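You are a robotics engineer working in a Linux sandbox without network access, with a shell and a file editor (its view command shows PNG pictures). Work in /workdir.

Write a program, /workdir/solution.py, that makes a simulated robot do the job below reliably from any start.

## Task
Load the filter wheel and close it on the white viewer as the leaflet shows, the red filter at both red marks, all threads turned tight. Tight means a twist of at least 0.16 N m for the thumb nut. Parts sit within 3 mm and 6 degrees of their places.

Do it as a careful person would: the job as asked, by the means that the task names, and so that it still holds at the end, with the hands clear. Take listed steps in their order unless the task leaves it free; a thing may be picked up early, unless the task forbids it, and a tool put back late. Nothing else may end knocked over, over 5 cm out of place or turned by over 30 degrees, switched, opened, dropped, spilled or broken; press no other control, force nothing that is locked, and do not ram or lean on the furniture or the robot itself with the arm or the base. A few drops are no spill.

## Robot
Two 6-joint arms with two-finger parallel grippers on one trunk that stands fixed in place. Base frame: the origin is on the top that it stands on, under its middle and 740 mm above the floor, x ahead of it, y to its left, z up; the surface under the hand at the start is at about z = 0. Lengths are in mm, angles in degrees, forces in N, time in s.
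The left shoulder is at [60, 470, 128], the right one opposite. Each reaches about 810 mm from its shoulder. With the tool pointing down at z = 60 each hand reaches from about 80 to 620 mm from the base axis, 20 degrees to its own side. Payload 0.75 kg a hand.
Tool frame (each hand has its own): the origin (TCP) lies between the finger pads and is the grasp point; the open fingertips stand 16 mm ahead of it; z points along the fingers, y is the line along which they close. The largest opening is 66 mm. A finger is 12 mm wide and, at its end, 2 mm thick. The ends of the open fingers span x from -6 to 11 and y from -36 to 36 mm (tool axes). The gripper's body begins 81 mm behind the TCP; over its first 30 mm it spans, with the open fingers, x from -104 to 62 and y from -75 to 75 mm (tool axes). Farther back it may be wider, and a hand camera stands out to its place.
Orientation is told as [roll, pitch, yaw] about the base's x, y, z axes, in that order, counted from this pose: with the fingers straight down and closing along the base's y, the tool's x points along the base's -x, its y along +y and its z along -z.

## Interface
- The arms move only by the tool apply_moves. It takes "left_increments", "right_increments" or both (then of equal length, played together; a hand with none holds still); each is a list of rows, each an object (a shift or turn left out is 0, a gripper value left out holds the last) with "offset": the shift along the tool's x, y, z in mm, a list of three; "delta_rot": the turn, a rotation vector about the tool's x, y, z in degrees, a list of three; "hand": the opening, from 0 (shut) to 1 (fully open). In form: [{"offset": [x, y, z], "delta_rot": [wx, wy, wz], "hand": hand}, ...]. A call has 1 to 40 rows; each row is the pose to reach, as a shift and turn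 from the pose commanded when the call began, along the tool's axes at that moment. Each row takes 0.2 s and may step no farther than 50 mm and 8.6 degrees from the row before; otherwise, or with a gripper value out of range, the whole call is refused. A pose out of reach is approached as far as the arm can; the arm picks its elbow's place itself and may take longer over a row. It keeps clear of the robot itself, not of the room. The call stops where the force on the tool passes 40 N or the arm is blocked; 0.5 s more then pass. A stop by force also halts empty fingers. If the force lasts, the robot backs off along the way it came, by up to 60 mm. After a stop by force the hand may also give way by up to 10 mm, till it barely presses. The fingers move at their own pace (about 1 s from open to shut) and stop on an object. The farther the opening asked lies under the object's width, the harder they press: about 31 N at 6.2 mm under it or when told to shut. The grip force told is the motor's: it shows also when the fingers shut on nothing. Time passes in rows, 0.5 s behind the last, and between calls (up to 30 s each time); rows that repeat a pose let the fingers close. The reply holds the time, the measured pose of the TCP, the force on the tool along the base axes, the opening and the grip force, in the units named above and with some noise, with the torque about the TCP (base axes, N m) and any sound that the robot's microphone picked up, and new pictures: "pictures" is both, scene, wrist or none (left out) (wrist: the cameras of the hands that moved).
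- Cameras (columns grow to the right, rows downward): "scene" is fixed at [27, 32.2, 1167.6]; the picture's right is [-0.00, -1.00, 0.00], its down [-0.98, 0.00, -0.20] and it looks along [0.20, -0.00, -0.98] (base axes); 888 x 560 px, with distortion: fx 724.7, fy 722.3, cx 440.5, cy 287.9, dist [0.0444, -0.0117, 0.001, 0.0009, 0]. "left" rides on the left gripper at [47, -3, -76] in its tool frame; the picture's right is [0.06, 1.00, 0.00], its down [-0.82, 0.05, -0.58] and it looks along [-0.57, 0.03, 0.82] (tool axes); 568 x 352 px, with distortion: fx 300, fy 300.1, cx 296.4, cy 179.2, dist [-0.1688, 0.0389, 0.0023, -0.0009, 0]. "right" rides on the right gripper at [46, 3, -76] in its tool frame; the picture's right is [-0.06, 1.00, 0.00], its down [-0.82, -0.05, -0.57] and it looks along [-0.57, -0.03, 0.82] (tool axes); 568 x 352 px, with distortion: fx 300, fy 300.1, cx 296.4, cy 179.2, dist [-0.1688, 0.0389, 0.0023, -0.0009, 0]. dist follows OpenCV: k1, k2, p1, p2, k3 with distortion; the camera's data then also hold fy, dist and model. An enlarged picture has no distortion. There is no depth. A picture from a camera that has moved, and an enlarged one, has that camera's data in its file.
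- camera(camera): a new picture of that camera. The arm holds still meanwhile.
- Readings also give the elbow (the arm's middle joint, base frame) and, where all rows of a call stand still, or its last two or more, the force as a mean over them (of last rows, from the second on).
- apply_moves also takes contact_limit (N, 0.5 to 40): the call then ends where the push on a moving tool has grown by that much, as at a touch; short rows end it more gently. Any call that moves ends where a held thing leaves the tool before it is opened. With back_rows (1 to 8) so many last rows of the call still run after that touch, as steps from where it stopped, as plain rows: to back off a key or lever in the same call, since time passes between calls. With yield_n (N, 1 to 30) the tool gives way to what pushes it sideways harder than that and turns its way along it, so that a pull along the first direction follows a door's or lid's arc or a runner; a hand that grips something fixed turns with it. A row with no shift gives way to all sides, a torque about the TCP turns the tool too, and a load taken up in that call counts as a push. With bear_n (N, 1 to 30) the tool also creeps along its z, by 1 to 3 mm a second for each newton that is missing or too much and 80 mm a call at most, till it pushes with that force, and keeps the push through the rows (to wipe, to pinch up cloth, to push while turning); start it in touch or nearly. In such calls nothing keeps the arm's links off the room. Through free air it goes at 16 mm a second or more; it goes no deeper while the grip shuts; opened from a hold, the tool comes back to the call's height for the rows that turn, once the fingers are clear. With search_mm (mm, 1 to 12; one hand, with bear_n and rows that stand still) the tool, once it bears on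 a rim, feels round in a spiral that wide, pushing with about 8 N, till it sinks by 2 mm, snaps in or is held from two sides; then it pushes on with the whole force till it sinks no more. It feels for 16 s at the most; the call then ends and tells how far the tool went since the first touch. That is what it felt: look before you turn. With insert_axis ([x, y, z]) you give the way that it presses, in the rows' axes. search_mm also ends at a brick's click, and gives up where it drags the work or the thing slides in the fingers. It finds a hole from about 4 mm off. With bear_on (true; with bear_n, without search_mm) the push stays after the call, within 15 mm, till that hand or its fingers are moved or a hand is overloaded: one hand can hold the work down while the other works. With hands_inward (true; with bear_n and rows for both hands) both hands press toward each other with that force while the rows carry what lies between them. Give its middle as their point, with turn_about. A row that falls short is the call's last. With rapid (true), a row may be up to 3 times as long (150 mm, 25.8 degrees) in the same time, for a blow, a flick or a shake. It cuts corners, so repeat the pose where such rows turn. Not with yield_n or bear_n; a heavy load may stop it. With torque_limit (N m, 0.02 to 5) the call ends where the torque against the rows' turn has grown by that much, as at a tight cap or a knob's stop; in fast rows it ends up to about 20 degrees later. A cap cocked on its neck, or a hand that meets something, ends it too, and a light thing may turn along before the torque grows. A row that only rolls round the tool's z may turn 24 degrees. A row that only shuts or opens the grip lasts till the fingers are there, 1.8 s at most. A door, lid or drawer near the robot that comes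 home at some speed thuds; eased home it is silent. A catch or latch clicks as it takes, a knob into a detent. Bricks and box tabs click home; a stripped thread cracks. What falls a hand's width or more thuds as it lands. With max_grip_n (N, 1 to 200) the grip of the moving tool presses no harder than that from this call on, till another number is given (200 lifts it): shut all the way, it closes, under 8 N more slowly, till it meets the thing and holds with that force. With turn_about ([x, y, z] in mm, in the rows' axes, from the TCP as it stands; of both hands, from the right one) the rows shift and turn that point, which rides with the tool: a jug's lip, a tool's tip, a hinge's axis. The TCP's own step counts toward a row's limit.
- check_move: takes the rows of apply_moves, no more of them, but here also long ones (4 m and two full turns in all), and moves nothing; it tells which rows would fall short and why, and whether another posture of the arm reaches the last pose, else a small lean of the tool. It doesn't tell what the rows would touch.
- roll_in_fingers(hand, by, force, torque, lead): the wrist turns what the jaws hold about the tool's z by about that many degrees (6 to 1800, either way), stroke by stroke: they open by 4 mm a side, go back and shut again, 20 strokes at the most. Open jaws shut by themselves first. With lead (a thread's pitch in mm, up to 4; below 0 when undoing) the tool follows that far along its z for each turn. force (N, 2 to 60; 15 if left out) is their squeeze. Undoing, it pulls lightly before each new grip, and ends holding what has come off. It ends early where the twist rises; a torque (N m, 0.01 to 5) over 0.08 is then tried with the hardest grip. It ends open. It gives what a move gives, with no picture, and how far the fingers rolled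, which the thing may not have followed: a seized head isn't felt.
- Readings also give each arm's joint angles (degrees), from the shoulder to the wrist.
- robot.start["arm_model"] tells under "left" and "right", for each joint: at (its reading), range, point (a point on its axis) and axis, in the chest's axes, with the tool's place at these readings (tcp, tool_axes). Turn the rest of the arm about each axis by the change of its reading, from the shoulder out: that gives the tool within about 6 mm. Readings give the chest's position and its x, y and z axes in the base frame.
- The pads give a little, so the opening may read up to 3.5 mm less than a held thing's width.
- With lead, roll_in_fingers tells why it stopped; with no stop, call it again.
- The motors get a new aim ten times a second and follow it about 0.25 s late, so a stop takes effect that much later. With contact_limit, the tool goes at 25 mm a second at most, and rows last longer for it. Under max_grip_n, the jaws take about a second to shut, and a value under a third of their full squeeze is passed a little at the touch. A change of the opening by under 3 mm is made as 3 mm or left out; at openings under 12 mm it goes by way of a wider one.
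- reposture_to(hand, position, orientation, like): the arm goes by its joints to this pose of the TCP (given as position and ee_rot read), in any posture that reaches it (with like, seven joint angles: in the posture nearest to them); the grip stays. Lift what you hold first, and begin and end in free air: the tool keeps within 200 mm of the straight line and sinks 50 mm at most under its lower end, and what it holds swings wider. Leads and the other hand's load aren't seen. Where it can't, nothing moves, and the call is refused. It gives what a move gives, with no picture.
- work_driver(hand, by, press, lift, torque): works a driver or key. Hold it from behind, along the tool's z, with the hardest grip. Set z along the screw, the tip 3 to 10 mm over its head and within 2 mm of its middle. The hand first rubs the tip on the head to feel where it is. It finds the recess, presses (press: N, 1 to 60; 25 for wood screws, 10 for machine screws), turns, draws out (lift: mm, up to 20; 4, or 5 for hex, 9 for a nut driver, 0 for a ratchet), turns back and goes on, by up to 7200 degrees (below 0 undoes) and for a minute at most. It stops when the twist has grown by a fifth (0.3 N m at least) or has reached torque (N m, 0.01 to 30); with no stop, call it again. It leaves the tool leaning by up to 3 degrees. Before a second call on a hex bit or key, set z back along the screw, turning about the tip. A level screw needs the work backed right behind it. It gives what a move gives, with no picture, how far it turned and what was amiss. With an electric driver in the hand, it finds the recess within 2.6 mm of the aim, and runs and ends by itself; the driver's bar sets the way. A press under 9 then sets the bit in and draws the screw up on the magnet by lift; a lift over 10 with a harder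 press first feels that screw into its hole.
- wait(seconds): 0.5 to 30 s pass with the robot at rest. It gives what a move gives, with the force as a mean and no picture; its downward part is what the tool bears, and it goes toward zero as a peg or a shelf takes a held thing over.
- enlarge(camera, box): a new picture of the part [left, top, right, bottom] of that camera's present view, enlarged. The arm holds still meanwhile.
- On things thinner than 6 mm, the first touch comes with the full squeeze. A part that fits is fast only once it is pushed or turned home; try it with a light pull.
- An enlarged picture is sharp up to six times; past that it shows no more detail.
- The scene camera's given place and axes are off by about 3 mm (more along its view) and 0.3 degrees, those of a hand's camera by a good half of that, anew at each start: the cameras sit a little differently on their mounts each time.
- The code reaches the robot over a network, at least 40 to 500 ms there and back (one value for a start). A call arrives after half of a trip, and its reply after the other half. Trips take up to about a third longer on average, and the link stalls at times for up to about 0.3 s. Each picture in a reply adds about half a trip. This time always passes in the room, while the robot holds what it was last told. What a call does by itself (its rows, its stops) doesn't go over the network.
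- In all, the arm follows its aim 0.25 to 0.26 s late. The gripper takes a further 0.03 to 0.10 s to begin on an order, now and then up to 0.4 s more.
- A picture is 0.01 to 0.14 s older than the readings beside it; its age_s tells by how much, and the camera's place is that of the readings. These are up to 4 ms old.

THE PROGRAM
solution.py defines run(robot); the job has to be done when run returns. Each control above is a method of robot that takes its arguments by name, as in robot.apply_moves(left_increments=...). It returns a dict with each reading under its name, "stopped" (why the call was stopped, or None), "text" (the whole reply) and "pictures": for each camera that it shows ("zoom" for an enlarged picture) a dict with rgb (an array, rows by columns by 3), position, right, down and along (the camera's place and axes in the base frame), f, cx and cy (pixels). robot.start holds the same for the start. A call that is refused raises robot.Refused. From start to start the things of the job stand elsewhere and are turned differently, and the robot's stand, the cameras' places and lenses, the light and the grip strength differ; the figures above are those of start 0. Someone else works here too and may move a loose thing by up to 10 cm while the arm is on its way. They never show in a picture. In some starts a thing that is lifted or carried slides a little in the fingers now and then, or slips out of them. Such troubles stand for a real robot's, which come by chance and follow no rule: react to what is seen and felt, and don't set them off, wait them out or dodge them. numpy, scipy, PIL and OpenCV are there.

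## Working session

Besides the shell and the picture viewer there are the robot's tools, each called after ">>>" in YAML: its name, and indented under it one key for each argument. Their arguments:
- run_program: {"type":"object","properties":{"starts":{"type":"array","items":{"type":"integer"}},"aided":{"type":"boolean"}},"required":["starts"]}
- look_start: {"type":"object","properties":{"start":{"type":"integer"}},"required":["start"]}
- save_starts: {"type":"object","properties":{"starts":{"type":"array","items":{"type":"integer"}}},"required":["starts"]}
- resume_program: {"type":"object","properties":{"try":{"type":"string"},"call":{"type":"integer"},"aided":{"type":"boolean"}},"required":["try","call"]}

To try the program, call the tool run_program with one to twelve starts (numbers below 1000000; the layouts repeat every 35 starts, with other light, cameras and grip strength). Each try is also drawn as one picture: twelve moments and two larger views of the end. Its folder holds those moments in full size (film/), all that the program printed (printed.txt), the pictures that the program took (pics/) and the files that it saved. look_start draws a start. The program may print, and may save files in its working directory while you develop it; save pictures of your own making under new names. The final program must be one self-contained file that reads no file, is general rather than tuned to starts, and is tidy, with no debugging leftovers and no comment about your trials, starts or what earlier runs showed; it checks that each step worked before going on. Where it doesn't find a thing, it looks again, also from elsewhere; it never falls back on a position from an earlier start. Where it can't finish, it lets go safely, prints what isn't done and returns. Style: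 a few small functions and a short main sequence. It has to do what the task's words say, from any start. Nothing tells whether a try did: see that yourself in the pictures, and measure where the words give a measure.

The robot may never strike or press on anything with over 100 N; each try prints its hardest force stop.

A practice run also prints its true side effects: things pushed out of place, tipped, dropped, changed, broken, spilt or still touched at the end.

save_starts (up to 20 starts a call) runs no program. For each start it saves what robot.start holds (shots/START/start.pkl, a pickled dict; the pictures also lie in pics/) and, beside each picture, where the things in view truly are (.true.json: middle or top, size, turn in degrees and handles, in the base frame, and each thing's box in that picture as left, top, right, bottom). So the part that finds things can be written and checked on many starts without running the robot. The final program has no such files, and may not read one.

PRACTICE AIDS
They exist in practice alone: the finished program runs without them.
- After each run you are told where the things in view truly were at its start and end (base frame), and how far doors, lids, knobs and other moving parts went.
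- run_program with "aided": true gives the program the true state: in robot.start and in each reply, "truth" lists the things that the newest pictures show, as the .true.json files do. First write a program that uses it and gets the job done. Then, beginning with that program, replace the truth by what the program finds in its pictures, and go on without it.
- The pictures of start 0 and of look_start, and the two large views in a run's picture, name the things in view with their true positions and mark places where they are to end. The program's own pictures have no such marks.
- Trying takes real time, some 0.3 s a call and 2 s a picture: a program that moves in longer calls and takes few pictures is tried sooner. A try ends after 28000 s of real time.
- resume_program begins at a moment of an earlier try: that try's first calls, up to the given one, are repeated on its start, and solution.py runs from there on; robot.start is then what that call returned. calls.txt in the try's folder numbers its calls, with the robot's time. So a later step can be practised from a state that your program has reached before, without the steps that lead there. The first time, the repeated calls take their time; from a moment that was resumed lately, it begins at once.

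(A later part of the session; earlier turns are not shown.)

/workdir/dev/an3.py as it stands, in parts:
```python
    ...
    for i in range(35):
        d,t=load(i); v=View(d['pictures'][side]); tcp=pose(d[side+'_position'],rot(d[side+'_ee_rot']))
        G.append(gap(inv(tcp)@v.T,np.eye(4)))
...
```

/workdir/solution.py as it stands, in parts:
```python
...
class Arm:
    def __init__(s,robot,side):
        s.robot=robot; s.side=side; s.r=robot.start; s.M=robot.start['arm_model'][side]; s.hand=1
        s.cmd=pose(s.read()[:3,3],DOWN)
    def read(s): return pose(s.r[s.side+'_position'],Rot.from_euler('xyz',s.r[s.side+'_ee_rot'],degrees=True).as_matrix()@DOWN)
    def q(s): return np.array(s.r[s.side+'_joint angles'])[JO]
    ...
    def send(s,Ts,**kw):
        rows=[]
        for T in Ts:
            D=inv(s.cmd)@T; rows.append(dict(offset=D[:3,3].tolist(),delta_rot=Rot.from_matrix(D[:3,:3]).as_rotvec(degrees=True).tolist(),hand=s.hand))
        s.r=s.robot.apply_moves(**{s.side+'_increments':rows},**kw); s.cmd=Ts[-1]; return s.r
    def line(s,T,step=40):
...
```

View /workdir/tmp/a.png

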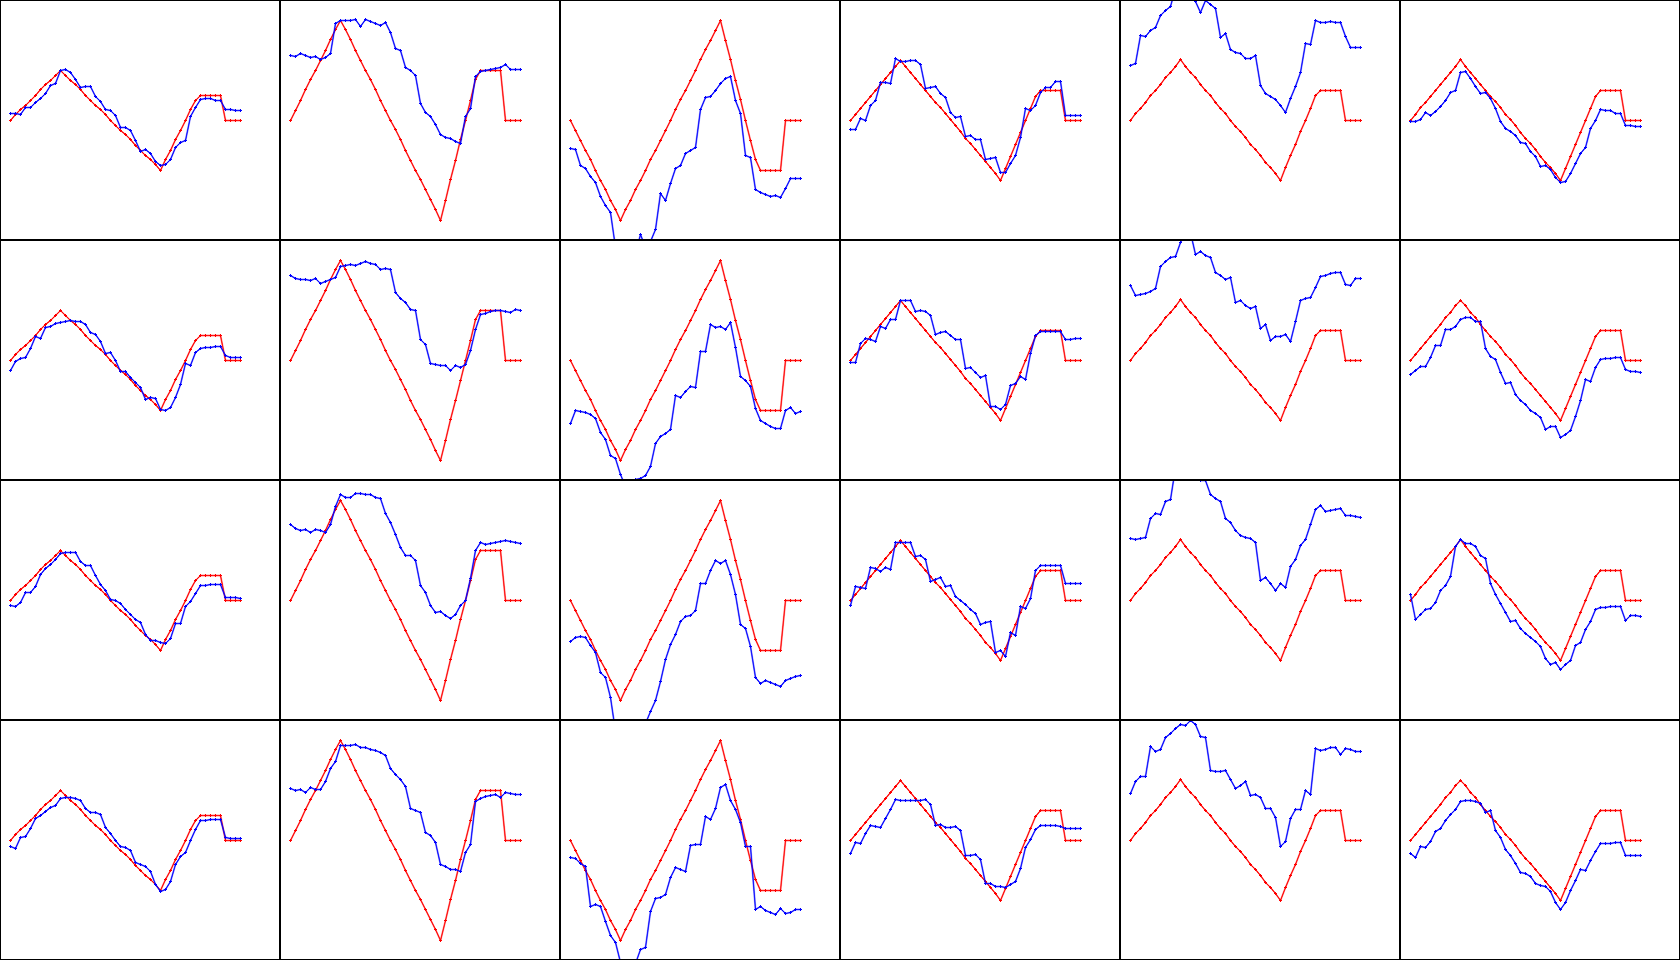

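```bash
cd /workdir; cat > dev/k1.py <<'EOF'
import numpy as np, pickle, cv2
from scipy.spatial.transform import Rotation
inv=np.linalg.inv
def motion(d):
    d=np.asarray(d,float); T=np.zeros(d.shape[:-1]+(4,4))
    T[...,:3,:3]=Rotation.from_rotvec(d[...,3:].reshape(-1,3),degrees=True).as_matrix().reshape(d.shape[:-1]+(3,3))
    T[...,:3,3]=d[...,:3]; T[...,3,3]=1; return T
def pose(x=0,y=0,z=0,rx=0,ry=0,rz=0): return motion(np.stack(np.broadcast_arrays(x,y,z,rx,ry,rz),-1))
def twist(T):
    w=Rotation.from_matrix(T[...,:3,:3].reshape(-1,3,3)).as_rotvec(degrees=True)
    return np.concatenate([T[...,:3,3],w.reshape(T.shape[:-2]+(3,))],-1)
def apply(T,X): return X@np.swapaxes(T[...,:3,:3],-1,-2)+T[...,None,:3,3]
DOWN=pose(ry=180)
class Arm:
    def __init__(s,start,side):
        m=start['arm_model'][side]; P=np.array(m['point']+[m['tcp']]); s.side=side
        s.base=P[1]+[0,0,128]; s.L=[np.linalg.norm(P[b]-P[a]) for a,b in ((1,3),(3,5),(5,7))]; s.update(start); s.hand=1
    def update(s,r):
        s.r=r; T=pose(*r[s.side+'_position']); T[:3,:3]=Rotation.from_euler('xyz',r[s.side+'_ee_rot'],degrees=True).as_matrix(); s.T=T@DOWN; s.q=s.ik(s.T)
    def fk(s,q):
        a,b,c,d,e,f=np.moveaxis(np.asarray(q,float),-1,0)
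        return pose(*s.base,rz=a)@pose(ry=b)@pose(z=s.L[0],ry=c)@pose(z=s.L[1],rz=d)@pose(ry=e)@pose(z=s.L[2],rz=f)
    def ik(s,T):
        x,y,z=T[:3,3]-s.L[2]*T[:3,2]-s.base; U,F,_=s.L; r=np.hypot(x,y)
        c=np.arccos(np.clip((r*r+z*z-U*U-F*F)/(2*U*F),-1,1)); b=np.arctan2(r,z)-np.arctan2(F*np.sin(c),U+F*np.cos(c)); a=np.arctan2(y,x)
        w=(Rotation.from_euler('ZY',[a,b+c]).inv()*Rotation.from_matrix(T[:3,:3])).as_euler('ZYZ')
        return np.degrees([a,b,c,*w])
    def spot(s,bearing,r,z,tw=0,tilt=0):
        b=bearing*(-1 if s.side=='left' else 1)
        return pose(*s.base[:2],rz=b)@pose(r,0,z,rz=tw*(-1 if s.side=='left' else 1))@pose(ry=-tilt)@DOWN
    def rows(s,q,n):
        Q=s.q+(q-s.q)*np.arange(1,n+1)[:,None]/n; D=twist(inv(s.fk(s.q))@s.fk(Q))
        return [dict(offset=d[:3].tolist(),delta_rot=d[3:].tolist(),hand=s.hand) for d in D]
    def count(s,q):
        P=s.fk(s.q+(q-s.q)*np.linspace(0,1,41)[:,None]); d=twist(inv(P[:-1])@P[1:])
        return int(np.ceil(max(1,np.linalg.norm(d[:,:3],axis=1).max()*40/48,np.linalg.norm(d[:,3:],axis=1).max()*40/8.3)))
def go(robot,arms,goals,**kw):
    qs={a:a.ik(T) for a,T in goals.items()}; n=max(a.count(q) for a,q in qs.items())
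    r=robot.apply_moves(**{a.side+'_increments':a.rows(q,n) for a,q in qs.items()},**kw)
    for a in arms: a.update(r)
    if r['stopped']: print('STOP',r['stopped'])
    return r
def pix(p,X):
    X=np.asarray(X,float)-p['position']; z=X@p['along']
    return np.stack([p['f']*(X@p['right'])/z+p['cx'],p['f']*(X@p['down'])/z+p['cy']],-1)
def tiles(robot,p):
    out=[]
    for x in (140,440):
        for y in (-400,0,400):
            u=pix(p,[[x+a,y+b,0] for a in (-190,190) for b in (-240,240)]); H,W=p['rgb'].shape[:2]
            box=np.r_[u.min(0).clip(0,[W,H]),u.max(0).clip(0,[W,H])].astype(int).tolist()
            if box[2]-box[0]>10 and box[3]-box[1]>10: out.append(robot.enlarge(camera='scene',box=box)['pictures']['zoom'])
    return out
EOF
cat dev/k1.py > solution.py; cat >> solution.py <<'EOF'
def run(robot):
    L,R=arms=[Arm(robot.start,s) for s in ('left','right')]
    print(L.L,R.L,L.q,R.q,twist(inv(L.T)@L.fk(L.q)))
    log=dict(start=robot.start,survey=[],cal=[])
    T={t['name']:t for t in robot.start['truth']}
    r=go(robot,arms,{a:a.spot(-50,230,260,-50,-10) for a in arms},pictures='both')
    log['survey'].append((r,tiles(robot,r['pictures']['scene']))); T.update({t['name']:t for t in r['truth']})
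    for sp in ((0,150,330,0,-20),(60,200,330,0,-20)):
        r=go(robot,arms,{a:a.spot(*sp) for a in arms},pictures='wrist'); log['survey'].append((r,[])); T.update({t['name']:t for t in r['truth']})
    V=np.array(T['filter viewer']['centre'])
    for a,name in ((L,'filter wheel'),(R,'wheel cover')):
        for nm,z,lst in (('filter viewer',40,((90,150,0,15),(60,100,0,25),(110,120,60,0),(110,140,-70,0))),(name,0,((60,150,0,0),(40,100,70,0),(40,100,-70,0),(50,90,0,25)))):
            c=np.array(T[nm]['centre'][:2])-a.base[:2]; b=np.degrees(np.arctan2(c[1],c[0]))
            for back,h,tw,tilt in lst:
                G=pose(*T[nm]['centre'][:2],z+h,rz=b+tw)@pose(-back)@pose(ry=-tilt)@DOWN
                if a.ik(G)[2]<15: continue
                r=go(robot,arms,{a:G},pictures='wrist'); log['cal'].append((a.side,nm,r))
        go(robot,arms,{a:a.spot(0,220,260)})
    log['truth']=T
    pickle.dump(log,open('log.pkl','wb'))
EOF
```

```text
(no output)
```

>>> run_program:
  starts: [0,1,3,4,8,9,10,14,19,21,29,32]
  aided: true

```text
start 0: the program ran to its end; ended at 68 s after 27 calls; force stops 0; side effects: none; picture: runs/009_start0/film.png
truly, at the start (base frame, mm): filter viewer middle [326.0, 8.0, 44.0], turned -80.0 degrees; filter wheel middle [310.0, 292.0, 15.0], turned -167.0 degrees; red filter middle [190.0, -374.0, 8.0], turned 99.0 degrees; yellow filter middle [199.0, 488.0, 8.0], turned 144.0 degrees; blue filter middle [492.0, 466.0, 8.0], turned 153.0 degrees; orange filter middle [283.0, -437.0, 8.0], turned 3.0 degrees; green filter middle [241.0, -189.0, 8.0], turned -147.0 degrees; purple filter middle [69.0, -227.0, 8.0], turned 26.0 degrees; wheel cover middle [400.0, -239.0, 8.0], turned -68.0 degrees; thumb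 nut middle [472.0, 99.0, 9.0], turned 164.0 degrees; leaflet middle [614.0, 50.0, 133.0], turned -90.0 degrees
truly, at the end (base frame, mm): filter viewer middle [326.0, 8.0, 44.0], turned -80.0 degrees; filter wheel middle [310.0, 292.0, 15.0], turned -167.0 degrees; red filter middle [190.0, -374.0, 8.0], turned 99.0 degrees; yellow filter middle [199.0, 488.0, 8.0], turned 144.0 degrees; blue filter middle [492.0, 466.0, 8.0], turned 153.0 degrees; orange filter middle [283.0, -437.0, 8.0], turned 3.0 degrees; green filter middle [241.0, -189.0, 8.0], turned -147.0 degrees; purple filter middle [69.0, -227.0, 8.0], turned 26.0 degrees; wheel cover middle [400.0, -239.0, 8.0], turned -68.0 degrees; thumb nut middle [472.0, 99.0, 9.0], turned 164.0 degrees
[np.float64(305.83018163680316), np.float64(300.05489497756906), np.float64(199.72165631197836)] [np.float64(305.89354357357723), np.float64(300.06480966617863), np.float64(199.82467315124026)] [-5.50037516e+01  4.81351407e+01  1.99075039e+01 -3.90478201e-03
  1.12817573e+02 -5.47021845e+01] [ 5.07613881e+01  2.02674575e+01  6.78518289e+01 -6.01120399e-02
  9.27388395e+01  5.04559110e+01] [-5.68434189e-14 -1.13686838e-13 -8.52651283e-14  1.11700350e-14
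 -1.51853941e-15 -4.84702066e-15]

start 1: the program ran to its end; ended at 50 s after 25 calls; force stops 0; side effects: none; picture: runs/009_start1/film.png
truly, at the start (base frame, mm): filter viewer middle [377.0, -48.0, 44.0], turned 121.0 degrees; filter wheel middle [356.0, 240.0, 15.0], turned -110.0 degrees; red filter middle [226.0, -416.0, 8.0], turned -169.0 degrees; yellow filter middle [120.0, 249.0, 8.0], turned -6.0 degrees; blue filter middle [399.0, 461.0, 8.0], turned 18.0 degrees; orange filter middle [380.0, -481.0, 8.0], turned 12.0 degrees; green filter middle [57.0, -80.0, 8.0], turned -169.0 degrees; purple filter middle [172.0, -287.0, 8.0], turned 2.0 degrees; wheel cover middle [383.0, -324.0, 8.0], turned -85.0 degrees; thumb nut middle [224.0, -213.0, 9.0], turned 164.0 degrees; leaflet middle [614.0, -50.0, 133.0], turned -90.0 degrees
truly, at the end (base frame, mm): filter viewer middle [377.0, -48.0, 44.0], turned 121.0 degrees; filter wheel middle [356.0, 240.0, 15.0], turned -110.0 degrees; red filter middle [226.0, -416.0, 8.0], turned -169.0 degrees; yellow filter middle [120.0, 249.0, 8.0], turned -6.0 degrees; blue filter middle [399.0, 461.0, 8.0], turned 18.0 degrees; orange filter middle [380.0, -481.0, 8.0], turned 12.0 degrees; green filter middle [57.0, -80.0, 8.0], turned -169.0 degrees; purple filter middle [172.0, -287.0, 8.0], turned 2.0 degrees; wheel cover middle [383.0, -324.0, 8.0], turned -85.0 degrees; thumb nut middle [224.0, -213.0, 9.0], turned 164.0 degrees
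[np.float64(305.9028767435834), np.float64(299.9954332985754), np.float64(199.72976743590326)] [np.float64(305.91001945016444), np.float64(299.99589997198296), np.float64(199.72047967096412)] [-6.33093840e+01  4.73649191e+01  2.53170200e+01 -3.90199754e-02
  1.08346944e+02 -6.30174067e+01] [ 3.78795055e+01  6.86222845e+00  7.55942292e+01 -2.79223304e-02
  9.83240717e+01  3.77730333e+01] [ 0.00000000e+00 -9.59232693e-14  2.84217094e-14  2.13692231e-15
  5.68697503e-15 -3.24174047e-15]

start 3: the program ran to its end; ended at 68 s after 27 calls; force stops 0; side effects: none; picture: runs/009_start3/film.png
truly, at the start (base frame, mm): filter viewer middle [287.0, 33.0, 44.0], turned -171.0 degrees; filter wheel middle [360.0, 278.0, 15.0], turned 74.0 degrees; red filter middle [168.0, -357.0, 8.0], turned 127.0 degrees; yellow filter middle [249.0, 418.0, 8.0], turned -95.0 degrees; blue filter middle [366.0, 427.0, 8.0], turned 155.0 degrees; orange filter middle [364.0, -367.0, 8.0], turned -129.0 degrees; green filter middle [152.0, -119.0, 8.0], turned -77.0 degrees; purple filter middle [66.0, -216.0, 8.0], turned 27.0 degrees; wheel cover middle [363.0, -189.0, 8.0], turned 72.0 degrees; thumb nut middle [428.0, 79.0, 9.0], turned 77.0 degrees; leaflet middle [604.0, 42.0, 133.0], turned -88.0 degrees
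truly, at the end (base frame, mm): filter viewer middle [287.0, 33.0, 44.0], turned -171.0 degrees; filter wheel middle [360.0, 278.0, 15.0], turned 74.0 degrees; red filter middle [168.0, -357.0, 8.0], turned 127.0 degrees; yellow filter middle [249.0, 418.0, 8.0], turned -95.0 degrees; blue filter middle [366.0, 427.0, 8.0], turned 155.0 degrees; orange filter middle [364.0, -367.0, 8.0], turned -129.0 degrees; green filter middle [152.0, -119.0, 8.0], turned -77.0 degrees; purple filter middle [66.0, -216.0, 8.0], turned 27.0 degrees; wheel cover middle [363.0, -189.0, 8.0], turned 72.0 degrees; thumb nut middle [428.0, 79.0, 9.0], turned 77.0 degrees
[np.float64(305.8304922665495), np.float64(300.01021649270547), np.float64(199.73254617112354)] [np.float64(305.9298285555039), np.float64(299.91947252554303), np.float64(199.72333363931216)] [-5.42297503e+01  4.15970131e+01  3.09486175e+01  4.74287092e-02
  1.08535080e+02 -5.39103850e+01] [3.94549588e+01 1.37811090e+01 7.11348664e+01 5.60499299e-02
 9.59424388e+01 3.92572896e+01] [ 0.00000000e+00  1.42108547e-14  1.13686838e-13 -2.38540284e-15
  1.11001914e-15  2.69672636e-15]

start 4: the program ran to its end; ended at 57 s after 27 calls; force stops 0; side effects: none; picture: runs/009_start4/film.png
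truly, at the start (base frame, mm): filter viewer middle [285.0, 24.0, 44.0], turned -87.0 degrees; filter wheel middle [329.0, 223.0, 15.0], turned 94.0 degrees; red filter middle [42.0, -285.0, 8.0], turned 142.0 degrees; yellow filter middle [16.0, 139.0, 8.0], turned -111.0 degrees; blue filter middle [97.0, 297.0, 8.0], turned -5.0 degrees; orange filter middle [394.0, -424.0, 8.0], turned -45.0 degrees; green filter middle [234.0, -187.0, 8.0], turned 24.0 degrees; purple filter middle [237.0, -289.0, 8.0], turned -96.0 degrees; wheel cover middle [359.0, -215.0, 8.0], turned 91.0 degrees; thumb nut middle [430.0, 49.0, 9.0], turned -93.0 degrees; leaflet middle [564.0, 0.0, 133.0], turned -90.0 degrees
truly, at the end (base frame, mm): filter viewer middle [285.0, 24.0, 44.0], turned -87.0 degrees; filter wheel middle [329.0, 223.0, 15.0], turned 94.0 degrees; red filter middle [42.0, -285.0, 8.0], turned 142.0 degrees; yellow filter middle [16.0, 139.0, 8.0], turned -111.0 degrees; blue filter middle [97.0, 297.0, 8.0], turned -5.0 degrees; orange filter middle [394.0, -424.0, 8.0], turned -45.0 degrees; green filter middle [234.0, -187.0, 8.0], turned 24.0 degrees; purple filter middle [237.0, -289.0, 8.0], turned -96.0 degrees; wheel cover middle [359.0, -215.0, 8.0], turned 91.0 degrees; thumb nut middle [430.0, 49.0, 9.0], turned -93.0 degrees
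[np.float64(305.92721356558), np.float64(299.96983181646783), np.float64(199.82825125592228)] [np.float64(305.9194338383882), np.float64(299.98009933993956), np.float64(199.72183155579162)] [-5.55844188e+01  4.92095168e+01  2.21785983e+01 -4.17123358e-02
  1.09611096e+02 -5.53938873e+01] [ 37.10232708   4.45193041  71.40356104   0.10539547 104.94424888
  37.02635218] [ 0.00000000e+00  6.39488462e-14  5.68434189e-14  8.81160294e-15
 -7.10541288e-15  2.38711395e-15]

start 8: the program ran to its end; ended at 54 s after 26 calls; force stops 0; side effects: none; picture: runs/009_start8/film.png
truly, at the start (base frame, mm): filter viewer middle [319.0, -42.0, 44.0], turned 81.0 degrees; filter wheel middle [319.0, 205.0, 15.0], turned -76.0 degrees; red filter middle [173.0, -375.0, 8.0], turned 87.0 degrees; blue filter middle [294.0, 415.0, 8.0], turned -2.0 degrees; orange filter middle [366.0, -457.0, 8.0], turned -48.0 degrees; green filter middle [135.0, -199.0, 8.0], turned 105.0 degrees; purple filter middle [166.0, -302.0, 8.0], turned -83.0 degrees; wheel cover middle [365.0, -268.0, 8.0], turned 28.0 degrees; thumb nut middle [155.0, 147.0, 9.0], turned 62.0 degrees; leaflet middle [584.0, 66.0, 133.0], turned -91.0 degrees
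truly, at the end (base frame, mm): filter viewer middle [319.0, -42.0, 44.0], turned 81.0 degrees; filter wheel middle [319.0, 205.0, 15.0], turned -76.0 degrees; red filter middle [173.0, -375.0, 8.0], turned 87.0 degrees; yellow filter middle [178.0, 376.0, 8.0], turned -114.0 degrees; blue filter middle [294.0, 415.0, 8.0], turned -2.0 degrees; orange filter middle [366.0, -457.0, 8.0], turned -48.0 degrees; green filter middle [135.0, -199.0, 8.0], turned 105.0 degrees; purple filter middle [166.0, -302.0, 8.0], turned -83.0 degrees; wheel cover middle [365.0, -268.0, 8.0], turned 28.0 degrees; thumb nut middle [155.0, 147.0, 9.0], turned 62.0 degrees
[np.float64(305.86224023242886), np.float64(299.9560801184067), np.float64(199.72183155579162)] [np.float64(305.8414458506237), np.float64(299.9809327273985), np.float64(199.71905267149654)] [-6.24767986e+01  4.86299808e+01  1.31260610e+01  2.25133592e-02
  1.19138162e+02 -6.21631973e+01] [ 36.30358898   1.73683309  67.71339958  -0.20269269 111.30749383
  36.1285665 ] [ 1.13686838e-13  7.10542736e-14  0.00000000e+00 -6.00766789e-15
  2.65585892e-15  3.65630966e-15]

start 9: the program ran to its end; ended at 58 s after 27 calls; force stops 0; side effects: none; picture: runs/009_start9/film.png
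truly, at the start (base frame, mm): filter viewer middle [252.0, 45.0, 44.0], turned 160.0 degrees; filter wheel middle [222.0, 312.0, 15.0], turned -61.0 degrees; red filter middle [104.0, -273.0, 8.0], turned -2.0 degrees; yellow filter middle [248.0, 472.0, 8.0], turned 1.0 degrees; blue filter middle [472.0, 411.0, 8.0], turned 168.0 degrees; orange filter middle [240.0, -286.0, 8.0], turned -67.0 degrees; green filter middle [332.0, -136.0, 8.0], turned 120.0 degrees; purple filter middle [260.0, -195.0, 8.0], turned -61.0 degrees; wheel cover middle [457.0, -330.0, 8.0], turned 178.0 degrees; thumb nut middle [447.0, 92.0, 9.0], turned -145.0 degrees; leaflet middle [610.0, 34.0, 133.0], turned -90.0 degrees
truly, at the end (base frame, mm): filter viewer middle [252.0, 45.0, 44.0], turned 160.0 degrees; filter wheel middle [222.0, 312.0, 15.0], turned -61.0 degrees; red filter middle [104.0, -273.0, 8.0], turned -2.0 degrees; yellow filter middle [248.0, 472.0, 8.0], turned 1.0 degrees; blue filter middle [472.0, 411.0, 8.0], turned 168.0 degrees; orange filter middle [240.0, -286.0, 8.0], turned -67.0 degrees; green filter middle [332.0, -136.0, 8.0], turned 120.0 degrees; purple filter middle [260.0, -195.0, 8.0], turned -61.0 degrees; wheel cover middle [457.0, -330.0, 8.0], turned 178.0 degrees; thumb nut middle [447.0, 92.0, 9.0], turned -145.0 degrees
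[np.float64(305.9321820273245), np.float64(299.9821828042459), np.float64(199.72826540076895)] [np.float64(305.9192377082553), np.float64(299.9924832391638), np.float64(199.71775083852714)] [-5.42978516e+01  4.04912400e+01  3.70661160e+01 -1.55290362e-02
  1.03442518e+02 -5.39971410e+01] [ 4.93719349e+01  1.10085558e+01  7.08060309e+01 -9.07091302e-02
  9.89009185e+01  4.91563650e+01] [-1.13686838e-13 -1.42108547e-14  8.52651283e-14 -4.55585609e-15
  9.83955710e-15  3.24147878e-15]

start 10: the program ran to its end; ended at 54 s after 26 calls; force stops 0; side effects: none; picture: runs/009_start10/film.png
truly, at the start (base frame, mm): filter viewer middle [378.0, 31.0, 44.0], turned -178.0 degrees; filter wheel middle [331.0, 243.0, 15.0], turned -17.0 degrees; red filter middle [181.0, -311.0, 8.0], turned -70.0 degrees; yellow filter middle [303.0, 387.0, 8.0], turned 63.0 degrees; blue filter middle [410.0, 463.0, 8.0], turned -100.0 degrees; orange filter middle [230.0, -382.0, 8.0], turned 125.0 degrees; green filter middle [194.0, -100.0, 8.0], turned -56.0 degrees; purple filter middle [250.0, -213.0, 8.0], turned 95.0 degrees; wheel cover middle [409.0, -205.0, 8.0], turned -75.0 degrees; thumb nut middle [137.0, 211.0, 9.0], turned 14.0 degrees; leaflet middle [614.0, 50.0, 133.0], turned -90.0 degrees
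truly, at the end (base frame, mm): filter viewer middle [378.0, 31.0, 44.0], turned -178.0 degrees; filter wheel middle [331.0, 243.0, 15.0], turned -17.0 degrees; red filter middle [181.0, -311.0, 8.0], turned -70.0 degrees; yellow filter middle [303.0, 387.0, 8.0], turned 63.0 degrees; blue filter middle [410.0, 463.0, 8.0], turned -100.0 degrees; orange filter middle [230.0, -382.0, 8.0], turned 125.0 degrees; green filter middle [194.0, -100.0, 8.0], turned -56.0 degrees; purple filter middle [250.0, -213.0, 8.0], turned 95.0 degrees; wheel cover middle [409.0, -205.0, 8.0], turned -75.0 degrees; thumb nut middle [137.0, 211.0, 9.0], turned 14.0 degrees
[np.float64(305.8309009894193), np.float64(300.09741751637915), np.float64(199.73009287536019)] [np.float64(305.86098149322675), np.float64(300.0052332876879), np.float64(199.82021919715731)] [-5.33511992e+01  3.46828557e+01  4.65744757e+01  8.24980445e-02
  9.96825369e+01 -5.30345002e+01] [4.06214936e+01 1.80790636e+01 7.04614276e+01 7.02100702e-03
 9.22404964e+01 4.03191022e+01] [ 5.68434189e-14  0.00000000e+00 -8.52651283e-14  7.80187382e-15
 -4.42272982e-15 -7.82477917e-16]

start 14: the program ran to its end; ended at 61 s after 27 calls; force stops 0; side effects: none; picture: runs/009_start14/film.png
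truly, at the start (base frame, mm): filter viewer middle [299.0, -8.0, 44.0], turned 69.0 degrees; filter wheel middle [284.0, 261.0, 15.0], turned 174.0 degrees; red filter middle [256.0, -554.0, 8.0], turned -47.0 degrees; yellow filter middle [100.0, 317.0, 8.0], turned -11.0 degrees; blue filter middle [265.0, 457.0, 8.0], turned 99.0 degrees; orange filter middle [411.0, -464.0, 8.0], turned 92.0 degrees; green filter middle [275.0, -176.0, 8.0], turned 123.0 degrees; purple filter middle [168.0, -223.0, 8.0], turned 0.0 degrees; wheel cover middle [399.0, -273.0, 8.0], turned -2.0 degrees; thumb nut middle [564.0, 258.0, 9.0], turned -9.0 degrees; leaflet middle [614.0, -50.0, 133.0], turned -90.0 degrees
truly, at the end (base frame, mm): filter viewer middle [299.0, -8.0, 44.0], turned 69.0 degrees; filter wheel middle [284.0, 261.0, 15.0], turned 174.0 degrees; red filter middle [256.0, -554.0, 8.0], turned -47.0 degrees; yellow filter middle [100.0, 317.0, 8.0], turned -11.0 degrees; blue filter middle [265.0, 457.0, 8.0], turned 99.0 degrees; orange filter middle [411.0, -464.0, 8.0], turned 92.0 degrees; green filter middle [275.0, -176.0, 8.0], turned 123.0 degrees; purple filter middle [168.0, -223.0, 8.0], turned 0.0 degrees; wheel cover middle [399.0, -273.0, 8.0], turned -2.0 degrees; thumb nut middle [564.0, 258.0, 9.0], turned -9.0 degrees
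[np.float64(305.8687463602648), np.float64(300.0309650686076), np.float64(199.8303530497807)] [np.float64(305.85921598016296), np.float64(300.02148256416575), np.float64(199.82001901711453)] [-5.53836872e+01  4.68610799e+01  2.61318105e+01 -3.58013121e-02
  1.08006515e+02 -5.50902684e+01] [ 38.08026763   8.68593029  69.94419796  -0.10762292 102.21182663
  37.85513374] [ 1.13686838e-13 -8.52651283e-14  0.00000000e+00  2.60505485e-15
  8.97849869e-15  8.97592603e-15]

start 19: the program ran to its end; ended at 68 s after 27 calls; force stops 0; side effects: none; picture: runs/009_start19/film.png
truly, at the start (base frame, mm): filter viewer middle [290.0, 50.0, 44.0], turned -90.0 degrees; filter wheel middle [250.0, 258.0, 15.0], turned 89.0 degrees; red filter middle [312.0, -298.0, 8.0], turned 72.0 degrees; yellow filter middle [258.0, 483.0, 8.0], turned -11.0 degrees; blue filter middle [404.0, 485.0, 8.0], turned -10.0 degrees; orange filter middle [451.0, -412.0, 8.0], turned -94.0 degrees; green filter middle [130.0, -104.0, 8.0], turned 31.0 degrees; purple filter middle [236.0, -299.0, 8.0], turned -10.0 degrees; wheel cover middle [287.0, -158.0, 8.0], turned -76.0 degrees; thumb nut middle [370.0, 386.0, 9.0], turned 39.0 degrees; leaflet middle [528.0, 56.0, 133.0], turned -93.0 degrees
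truly, at the end (base frame, mm): filter viewer middle [290.0, 50.0, 44.0], turned -90.0 degrees; filter wheel middle [250.0, 258.0, 15.0], turned 89.0 degrees; red filter middle [312.0, -298.0, 8.0], turned 72.0 degrees; yellow filter middle [258.0, 483.0, 8.0], turned -11.0 degrees; blue filter middle [404.0, 485.0, 8.0], turned -10.0 degrees; orange filter middle [451.0, -412.0, 8.0], turned -94.0 degrees; green filter middle [130.0, -104.0, 8.0], turned 31.0 degrees; purple filter middle [236.0, -299.0, 8.0], turned -10.0 degrees; wheel cover middle [287.0, -158.0, 8.0], turned -76.0 degrees; thumb nut middle [370.0, 386.0, 9.0], turned 39.0 degrees
[np.float64(305.8526442586364), np.float64(299.9944166147097), np.float64(199.7306436178485)] [np.float64(305.91922136407186), np.float64(299.99143321101684), np.float64(199.72345881242896)] [-6.04246559e+01  2.79368185e+01  4.61627581e+01  1.54580672e-02
  1.06929870e+02 -6.01163602e+01] [ 5.18525539e+01  2.85035158e+01  4.73215534e+01 -4.36874407e-02
  1.05034117e+02  5.16384836e+01] [ 5.68434189e-14 -2.84217094e-14  0.00000000e+00 -1.56035053e-14
  9.14332451e-15  2.14738937e-16]

start 21: the program ran to its end; ended at 60 s after 27 calls; force stops 0; side effects: none; picture: runs/009_start21/film.png
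truly, at the start (base frame, mm): filter viewer middle [337.0, -27.0, 44.0], turned 170.0 degrees; filter wheel middle [314.0, 198.0, 15.0], turned -17.0 degrees; red filter middle [238.0, -502.0, 8.0], turned 63.0 degrees; yellow filter middle [172.0, 210.0, 8.0], turned -6.0 degrees; blue filter middle [286.0, 438.0, 8.0], turned 135.0 degrees; orange filter middle [408.0, -488.0, 8.0], turned 95.0 degrees; green filter middle [123.0, -122.0, 8.0], turned 139.0 degrees; purple filter middle [172.0, -311.0, 8.0], turned 14.0 degrees; wheel cover middle [376.0, -342.0, 8.0], turned -50.0 degrees; thumb nut middle [475.0, 197.0, 9.0], turned 108.0 degrees; leaflet middle [614.0, -50.0, 133.0], turned -90.0 degrees
truly, at the end (base frame, mm): filter viewer middle [337.0, -27.0, 44.0], turned 170.0 degrees; filter wheel middle [314.0, 198.0, 15.0], turned -17.0 degrees; red filter middle [238.0, -502.0, 8.0], turned 63.0 degrees; yellow filter middle [172.0, 210.0, 8.0], turned -6.0 degrees; blue filter middle [286.0, 438.0, 8.0], turned 135.0 degrees; orange filter middle [408.0, -488.0, 8.0], turned 95.0 degrees; green filter middle [123.0, -122.0, 8.0], turned 139.0 degrees; purple filter middle [172.0, -311.0, 8.0], turned 14.0 degrees; wheel cover middle [376.0, -342.0, 8.0], turned -50.0 degrees; thumb nut middle [475.0, 197.0, 9.0], turned 108.0 degrees
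[np.float64(305.83781649756787), np.float64(300.023165772245), np.float64(199.72964226674014)] [np.float64(305.8472331082954), np.float64(300.047679544435), np.float64(199.82342205056943)] [-5.51370631e+01  4.57834030e+01  2.81334029e+01 -3.29436902e-02
  1.07082684e+02 -5.49422768e+01] [ 26.94164031   8.87054994  71.2824177    0.18310323 100.6517265
  26.67282493] [ 0.00000000e+00  4.97379915e-14  2.84217094e-14  8.40876519e-15
 -7.43688083e-15  1.05459840e-14]

start 29: the program ran to its end; ended at 51 s after 25 calls; force stops 0; side effects: none; picture: runs/009_start29/film.png
truly, at the start (base frame, mm): filter viewer middle [402.0, 35.0, 44.0], turned -92.0 degrees; filter wheel middle [156.0, 279.0, 15.0], turned 107.0 degrees; red filter middle [179.0, -345.0, 8.0], turned -107.0 degrees; yellow filter middle [349.0, 325.0, 8.0], turned -127.0 degrees; blue filter middle [487.0, 422.0, 8.0], turned 97.0 degrees; orange filter middle [339.0, -373.0, 8.0], turned 80.0 degrees; green filter middle [178.0, 30.0, 8.0], turned 109.0 degrees; purple filter middle [122.0, -90.0, 8.0], turned -176.0 degrees; wheel cover middle [378.0, -202.0, 8.0], turned 9.0 degrees; thumb nut middle [248.0, 49.0, 9.0], turned 165.0 degrees; leaflet middle [614.0, 50.0, 133.0], turned -90.0 degrees
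truly, at the end (base frame, mm): filter viewer middle [402.0, 35.0, 44.0], turned -92.0 degrees; filter wheel middle [156.0, 279.0, 15.0], turned 107.0 degrees; red filter middle [179.0, -345.0, 8.0], turned -107.0 degrees; yellow filter middle [349.0, 325.0, 8.0], turned -127.0 degrees; blue filter middle [487.0, 422.0, 8.0], turned 97.0 degrees; orange filter middle [339.0, -373.0, 8.0], turned 80.0 degrees; green filter middle [178.0, 30.0, 8.0], turned 109.0 degrees; purple filter middle [122.0, -90.0, 8.0], turned -176.0 degrees; wheel cover middle [378.0, -202.0, 8.0], turned 9.0 degrees; thumb nut middle [248.0, 49.0, 9.0], turned 165.0 degrees
[np.float64(305.89233400005304), np.float64(300.0426802973204), np.float64(199.72443516004748)] [np.float64(305.8998202026278), np.float64(299.9723487256784), np.float64(199.72213197339946)] [-5.13228741e+01  2.53049602e+01  5.45483930e+01 -2.82323260e-02
  1.01068174e+02 -5.11244059e+01] [5.07422059e+01 2.26139308e+01 5.39662334e+01 8.14870754e-02
 1.04264659e+02 5.03585605e+01] [ 0.00000000e+00  8.52651283e-14  1.13686838e-13 -9.82849777e-15
  1.35995748e-14  4.61639339e-15]

start 32: the program ran to its end; ended at 61 s after 26 calls; force stops 0; side effects: none; picture: runs/009_start32/film.png
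truly, at the start (base frame, mm): filter viewer middle [326.0, -43.0, 44.0], turned 120.0 degrees; filter wheel middle [375.0, 194.0, 15.0], turned 162.0 degrees; red filter middle [241.0, -457.0, 8.0], turned 21.0 degrees; yellow filter middle [130.0, 213.0, 8.0], turned -36.0 degrees; blue filter middle [343.0, 444.0, 8.0], turned 5.0 degrees; orange filter middle [454.0, -490.0, 8.0], turned -38.0 degrees; green filter middle [161.0, -183.0, 8.0], turned 16.0 degrees; purple filter middle [148.0, -263.0, 8.0], turned -149.0 degrees; wheel cover middle [338.0, -323.0, 8.0], turned -92.0 degrees; thumb nut middle [97.0, 37.0, 9.0], turned 9.0 degrees; leaflet middle [601.0, -103.0, 133.0], turned -89.0 degrees
truly, at the end (base frame, mm): filter viewer middle [326.0, -43.0, 44.0], turned 120.0 degrees; filter wheel middle [375.0, 194.0, 15.0], turned 162.0 degrees; red filter middle [241.0, -457.0, 8.0], turned 21.0 degrees; yellow filter middle [130.0, 213.0, 8.0], turned -36.0 degrees; blue filter middle [343.0, 444.0, 8.0], turned 5.0 degrees; orange filter middle [454.0, -490.0, 8.0], turned -38.0 degrees; green filter middle [161.0, -183.0, 8.0], turned 16.0 degrees; purple filter middle [148.0, -263.0, 8.0], turned -149.0 degrees; wheel cover middle [338.0, -323.0, 8.0], turned -92.0 degrees; thumb nut middle [97.0, 37.0, 9.0], turned 9.0 degrees
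[np.float64(305.8713128098155), np.float64(300.00241665693295), np.float64(199.73129449337677)] [np.float64(305.87822740430545), np.float64(299.99189989064706), np.float64(199.71942819866072)] [-6.33190391e+01  4.67141024e+01  2.64716431e+01 -3.90901539e-02
  1.07843131e+02 -6.30267556e+01] [ 1.65102145e+01  1.90731078e+00  7.63227620e+01 -9.35736774e-02
  1.02525988e+02  1.62886900e+01] [-1.13686838e-13  2.84217094e-14  0.00000000e+00  1.34165627e-14
 -1.16718864e-14  8.29991916e-15]
```

```bash
cd /workdir; ls -la --time-style=full-iso runs/009*/log.pkl; cat runs/009*/printed.txt | cut -c1-250 | head -20; df -h . | tail -1
```

```text
-rw-r--r-- 1 agent agent 26447589 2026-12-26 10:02:07.215883618 +0000 runs/009_start0/log.pkl
-rw-r--r-- 1 agent agent 25239937 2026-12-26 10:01:37.127882518 +0000 runs/009_start1/log.pkl
-rw-r--r-- 1 agent agent 25842582 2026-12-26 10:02:17.007883976 +0000 runs/009_start10/log.pkl
-rw-r--r-- 1 agent agent 26446774 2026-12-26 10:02:22.679884183 +0000 runs/009_start14/log.pkl
-rw-r--r-- 1 agent agent 26446450 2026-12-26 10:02:31.147884492 +0000 runs/009_start19/log.pkl
-rw-r--r-- 1 agent agent 26447428 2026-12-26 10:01:55.939883206 +0000 runs/009_start21/log.pkl
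-rw-r--r-- 1 agent agent 25239492 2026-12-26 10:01:14.867881704 +0000 runs/009_start29/log.pkl
-rw-r--r-- 1 agent agent 26447560 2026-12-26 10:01:28.423882200 +0000 runs/009_start3/log.pkl
-rw-r--r-- 1 agent agent 25841577 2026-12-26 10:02:23.099884198 +0000 runs/009_start32/log.pkl
-rw-r--r-- 1 agent agent 26447737 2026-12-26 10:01:47.935882913 +0000 runs/009_start4/log.pkl
-rw-r--r-- 1 agent agent 25843463 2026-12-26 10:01:21.603881951 +0000 runs/009_start8/log.pkl
-rw-r--r-- 1 agent agent 26447075 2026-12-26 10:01:25.847882106 +0000 runs/009_start9/log.pkl
[np.float64(305.83018163680316), np.float64(300.05489497756906), np.float64(199.72165631197836)] [np.float64(305.89354357357723), np.float64(300.06480966617863), np.float64(199.82467315124026)] [-5.50037516e+01  4.81351407e+01  1.99075039e+01 -3.9047
  1.12817573e+02 -5.47021845e+01] [ 5.07613881e+01  2.02674575e+01  6.78518289e+01 -6.01120399e-02
  9.27388395e+01  5.04559110e+01] [-5.68434189e-14 -1.13686838e-13 -8.52651283e-14  1.11700350e-14
 -1.51853941e-15 -4.84702066e-15]
[np.float64(305.9028767435834), np.float64(299.9954332985754), np.float64(199.72976743590326)] [np.float64(305.91001945016444), np.float64(299.99589997198296), np.float64(199.72047967096412)] [-6.33093840e+01  4.73649191e+01  2.53170200e+01 -3.901997
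  1.08346944e+02 -6.30174067e+01] [ 3.78795055e+01  6.86222845e+00  7.55942292e+01 -2.79223304e-02
  9.83240717e+01  3.77730333e+01] [ 0.00000000e+00 -9.59232693e-14  2.84217094e-14  2.13692231e-15
  5.68697503e-15 -3.24174047e-15]
[np.float64(305.8309009894193), np.float64(300.09741751637915), np.float64(199.73009287536019)] [np.float64(305.86098149322675), np.float64(300.0052332876879), np.float64(199.82021919715731)] [-5.33511992e+01  3.46828557e+01  4.65744757e+01  8.249804
  9.96825369e+01 -5.30345002e+01] [4.06214936e+01 1.80790636e+01 7.04614276e+01 7.02100702e-03
 9.22404964e+01 4.03191022e+01] [ 5.68434189e-14  0.00000000e+00 -8.52651283e-14  7.80187382e-15
 -4.42272982e-15 -7.82477917e-16]
[np.float64(305.8687463602648), np.float64(300.0309650686076), np.float64(199.8303530497807)] [np.float64(305.85921598016296), np.float64(300.02148256416575), np.float64(199.82001901711453)] [-5.53836872e+01  4.68610799e+01  2.61318105e+01 -3.5801312
  1.08006515e+02 -5.50902684e+01] [ 38.08026763   8.68593029  69.94419796  -0.10762292 102.21182663
  37.85513374] [ 1.13686838e-13 -8.52651283e-14  0.00000000e+00  2.60505485e-15
  8.97849869e-15  8.97592603e-15]
[np.float64(305.8526442586364), np.float64(299.9944166147097), np.float64(199.7306436178485)] [np.float64(305.91922136407186), np.float64(299.99143321101684), np.float64(199.72345881242896)] [-6.04246559e+01  2.79368185e+01  4.61627581e+01  1.5458067
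  1.06929870e+02 -6.01163602e+01] [ 5.18525539e+01  2.85035158e+01  4.73215534e+01 -4.36874407e-02
  1.05034117e+02  5.16384836e+01] [ 5.68434189e-14 -2.84217094e-14  0.00000000e+00 -1.56035053e-14
  9.14332451e-15  2.14738937e-16]
/dev/vda        252G  2.2G   80G   3% /
```

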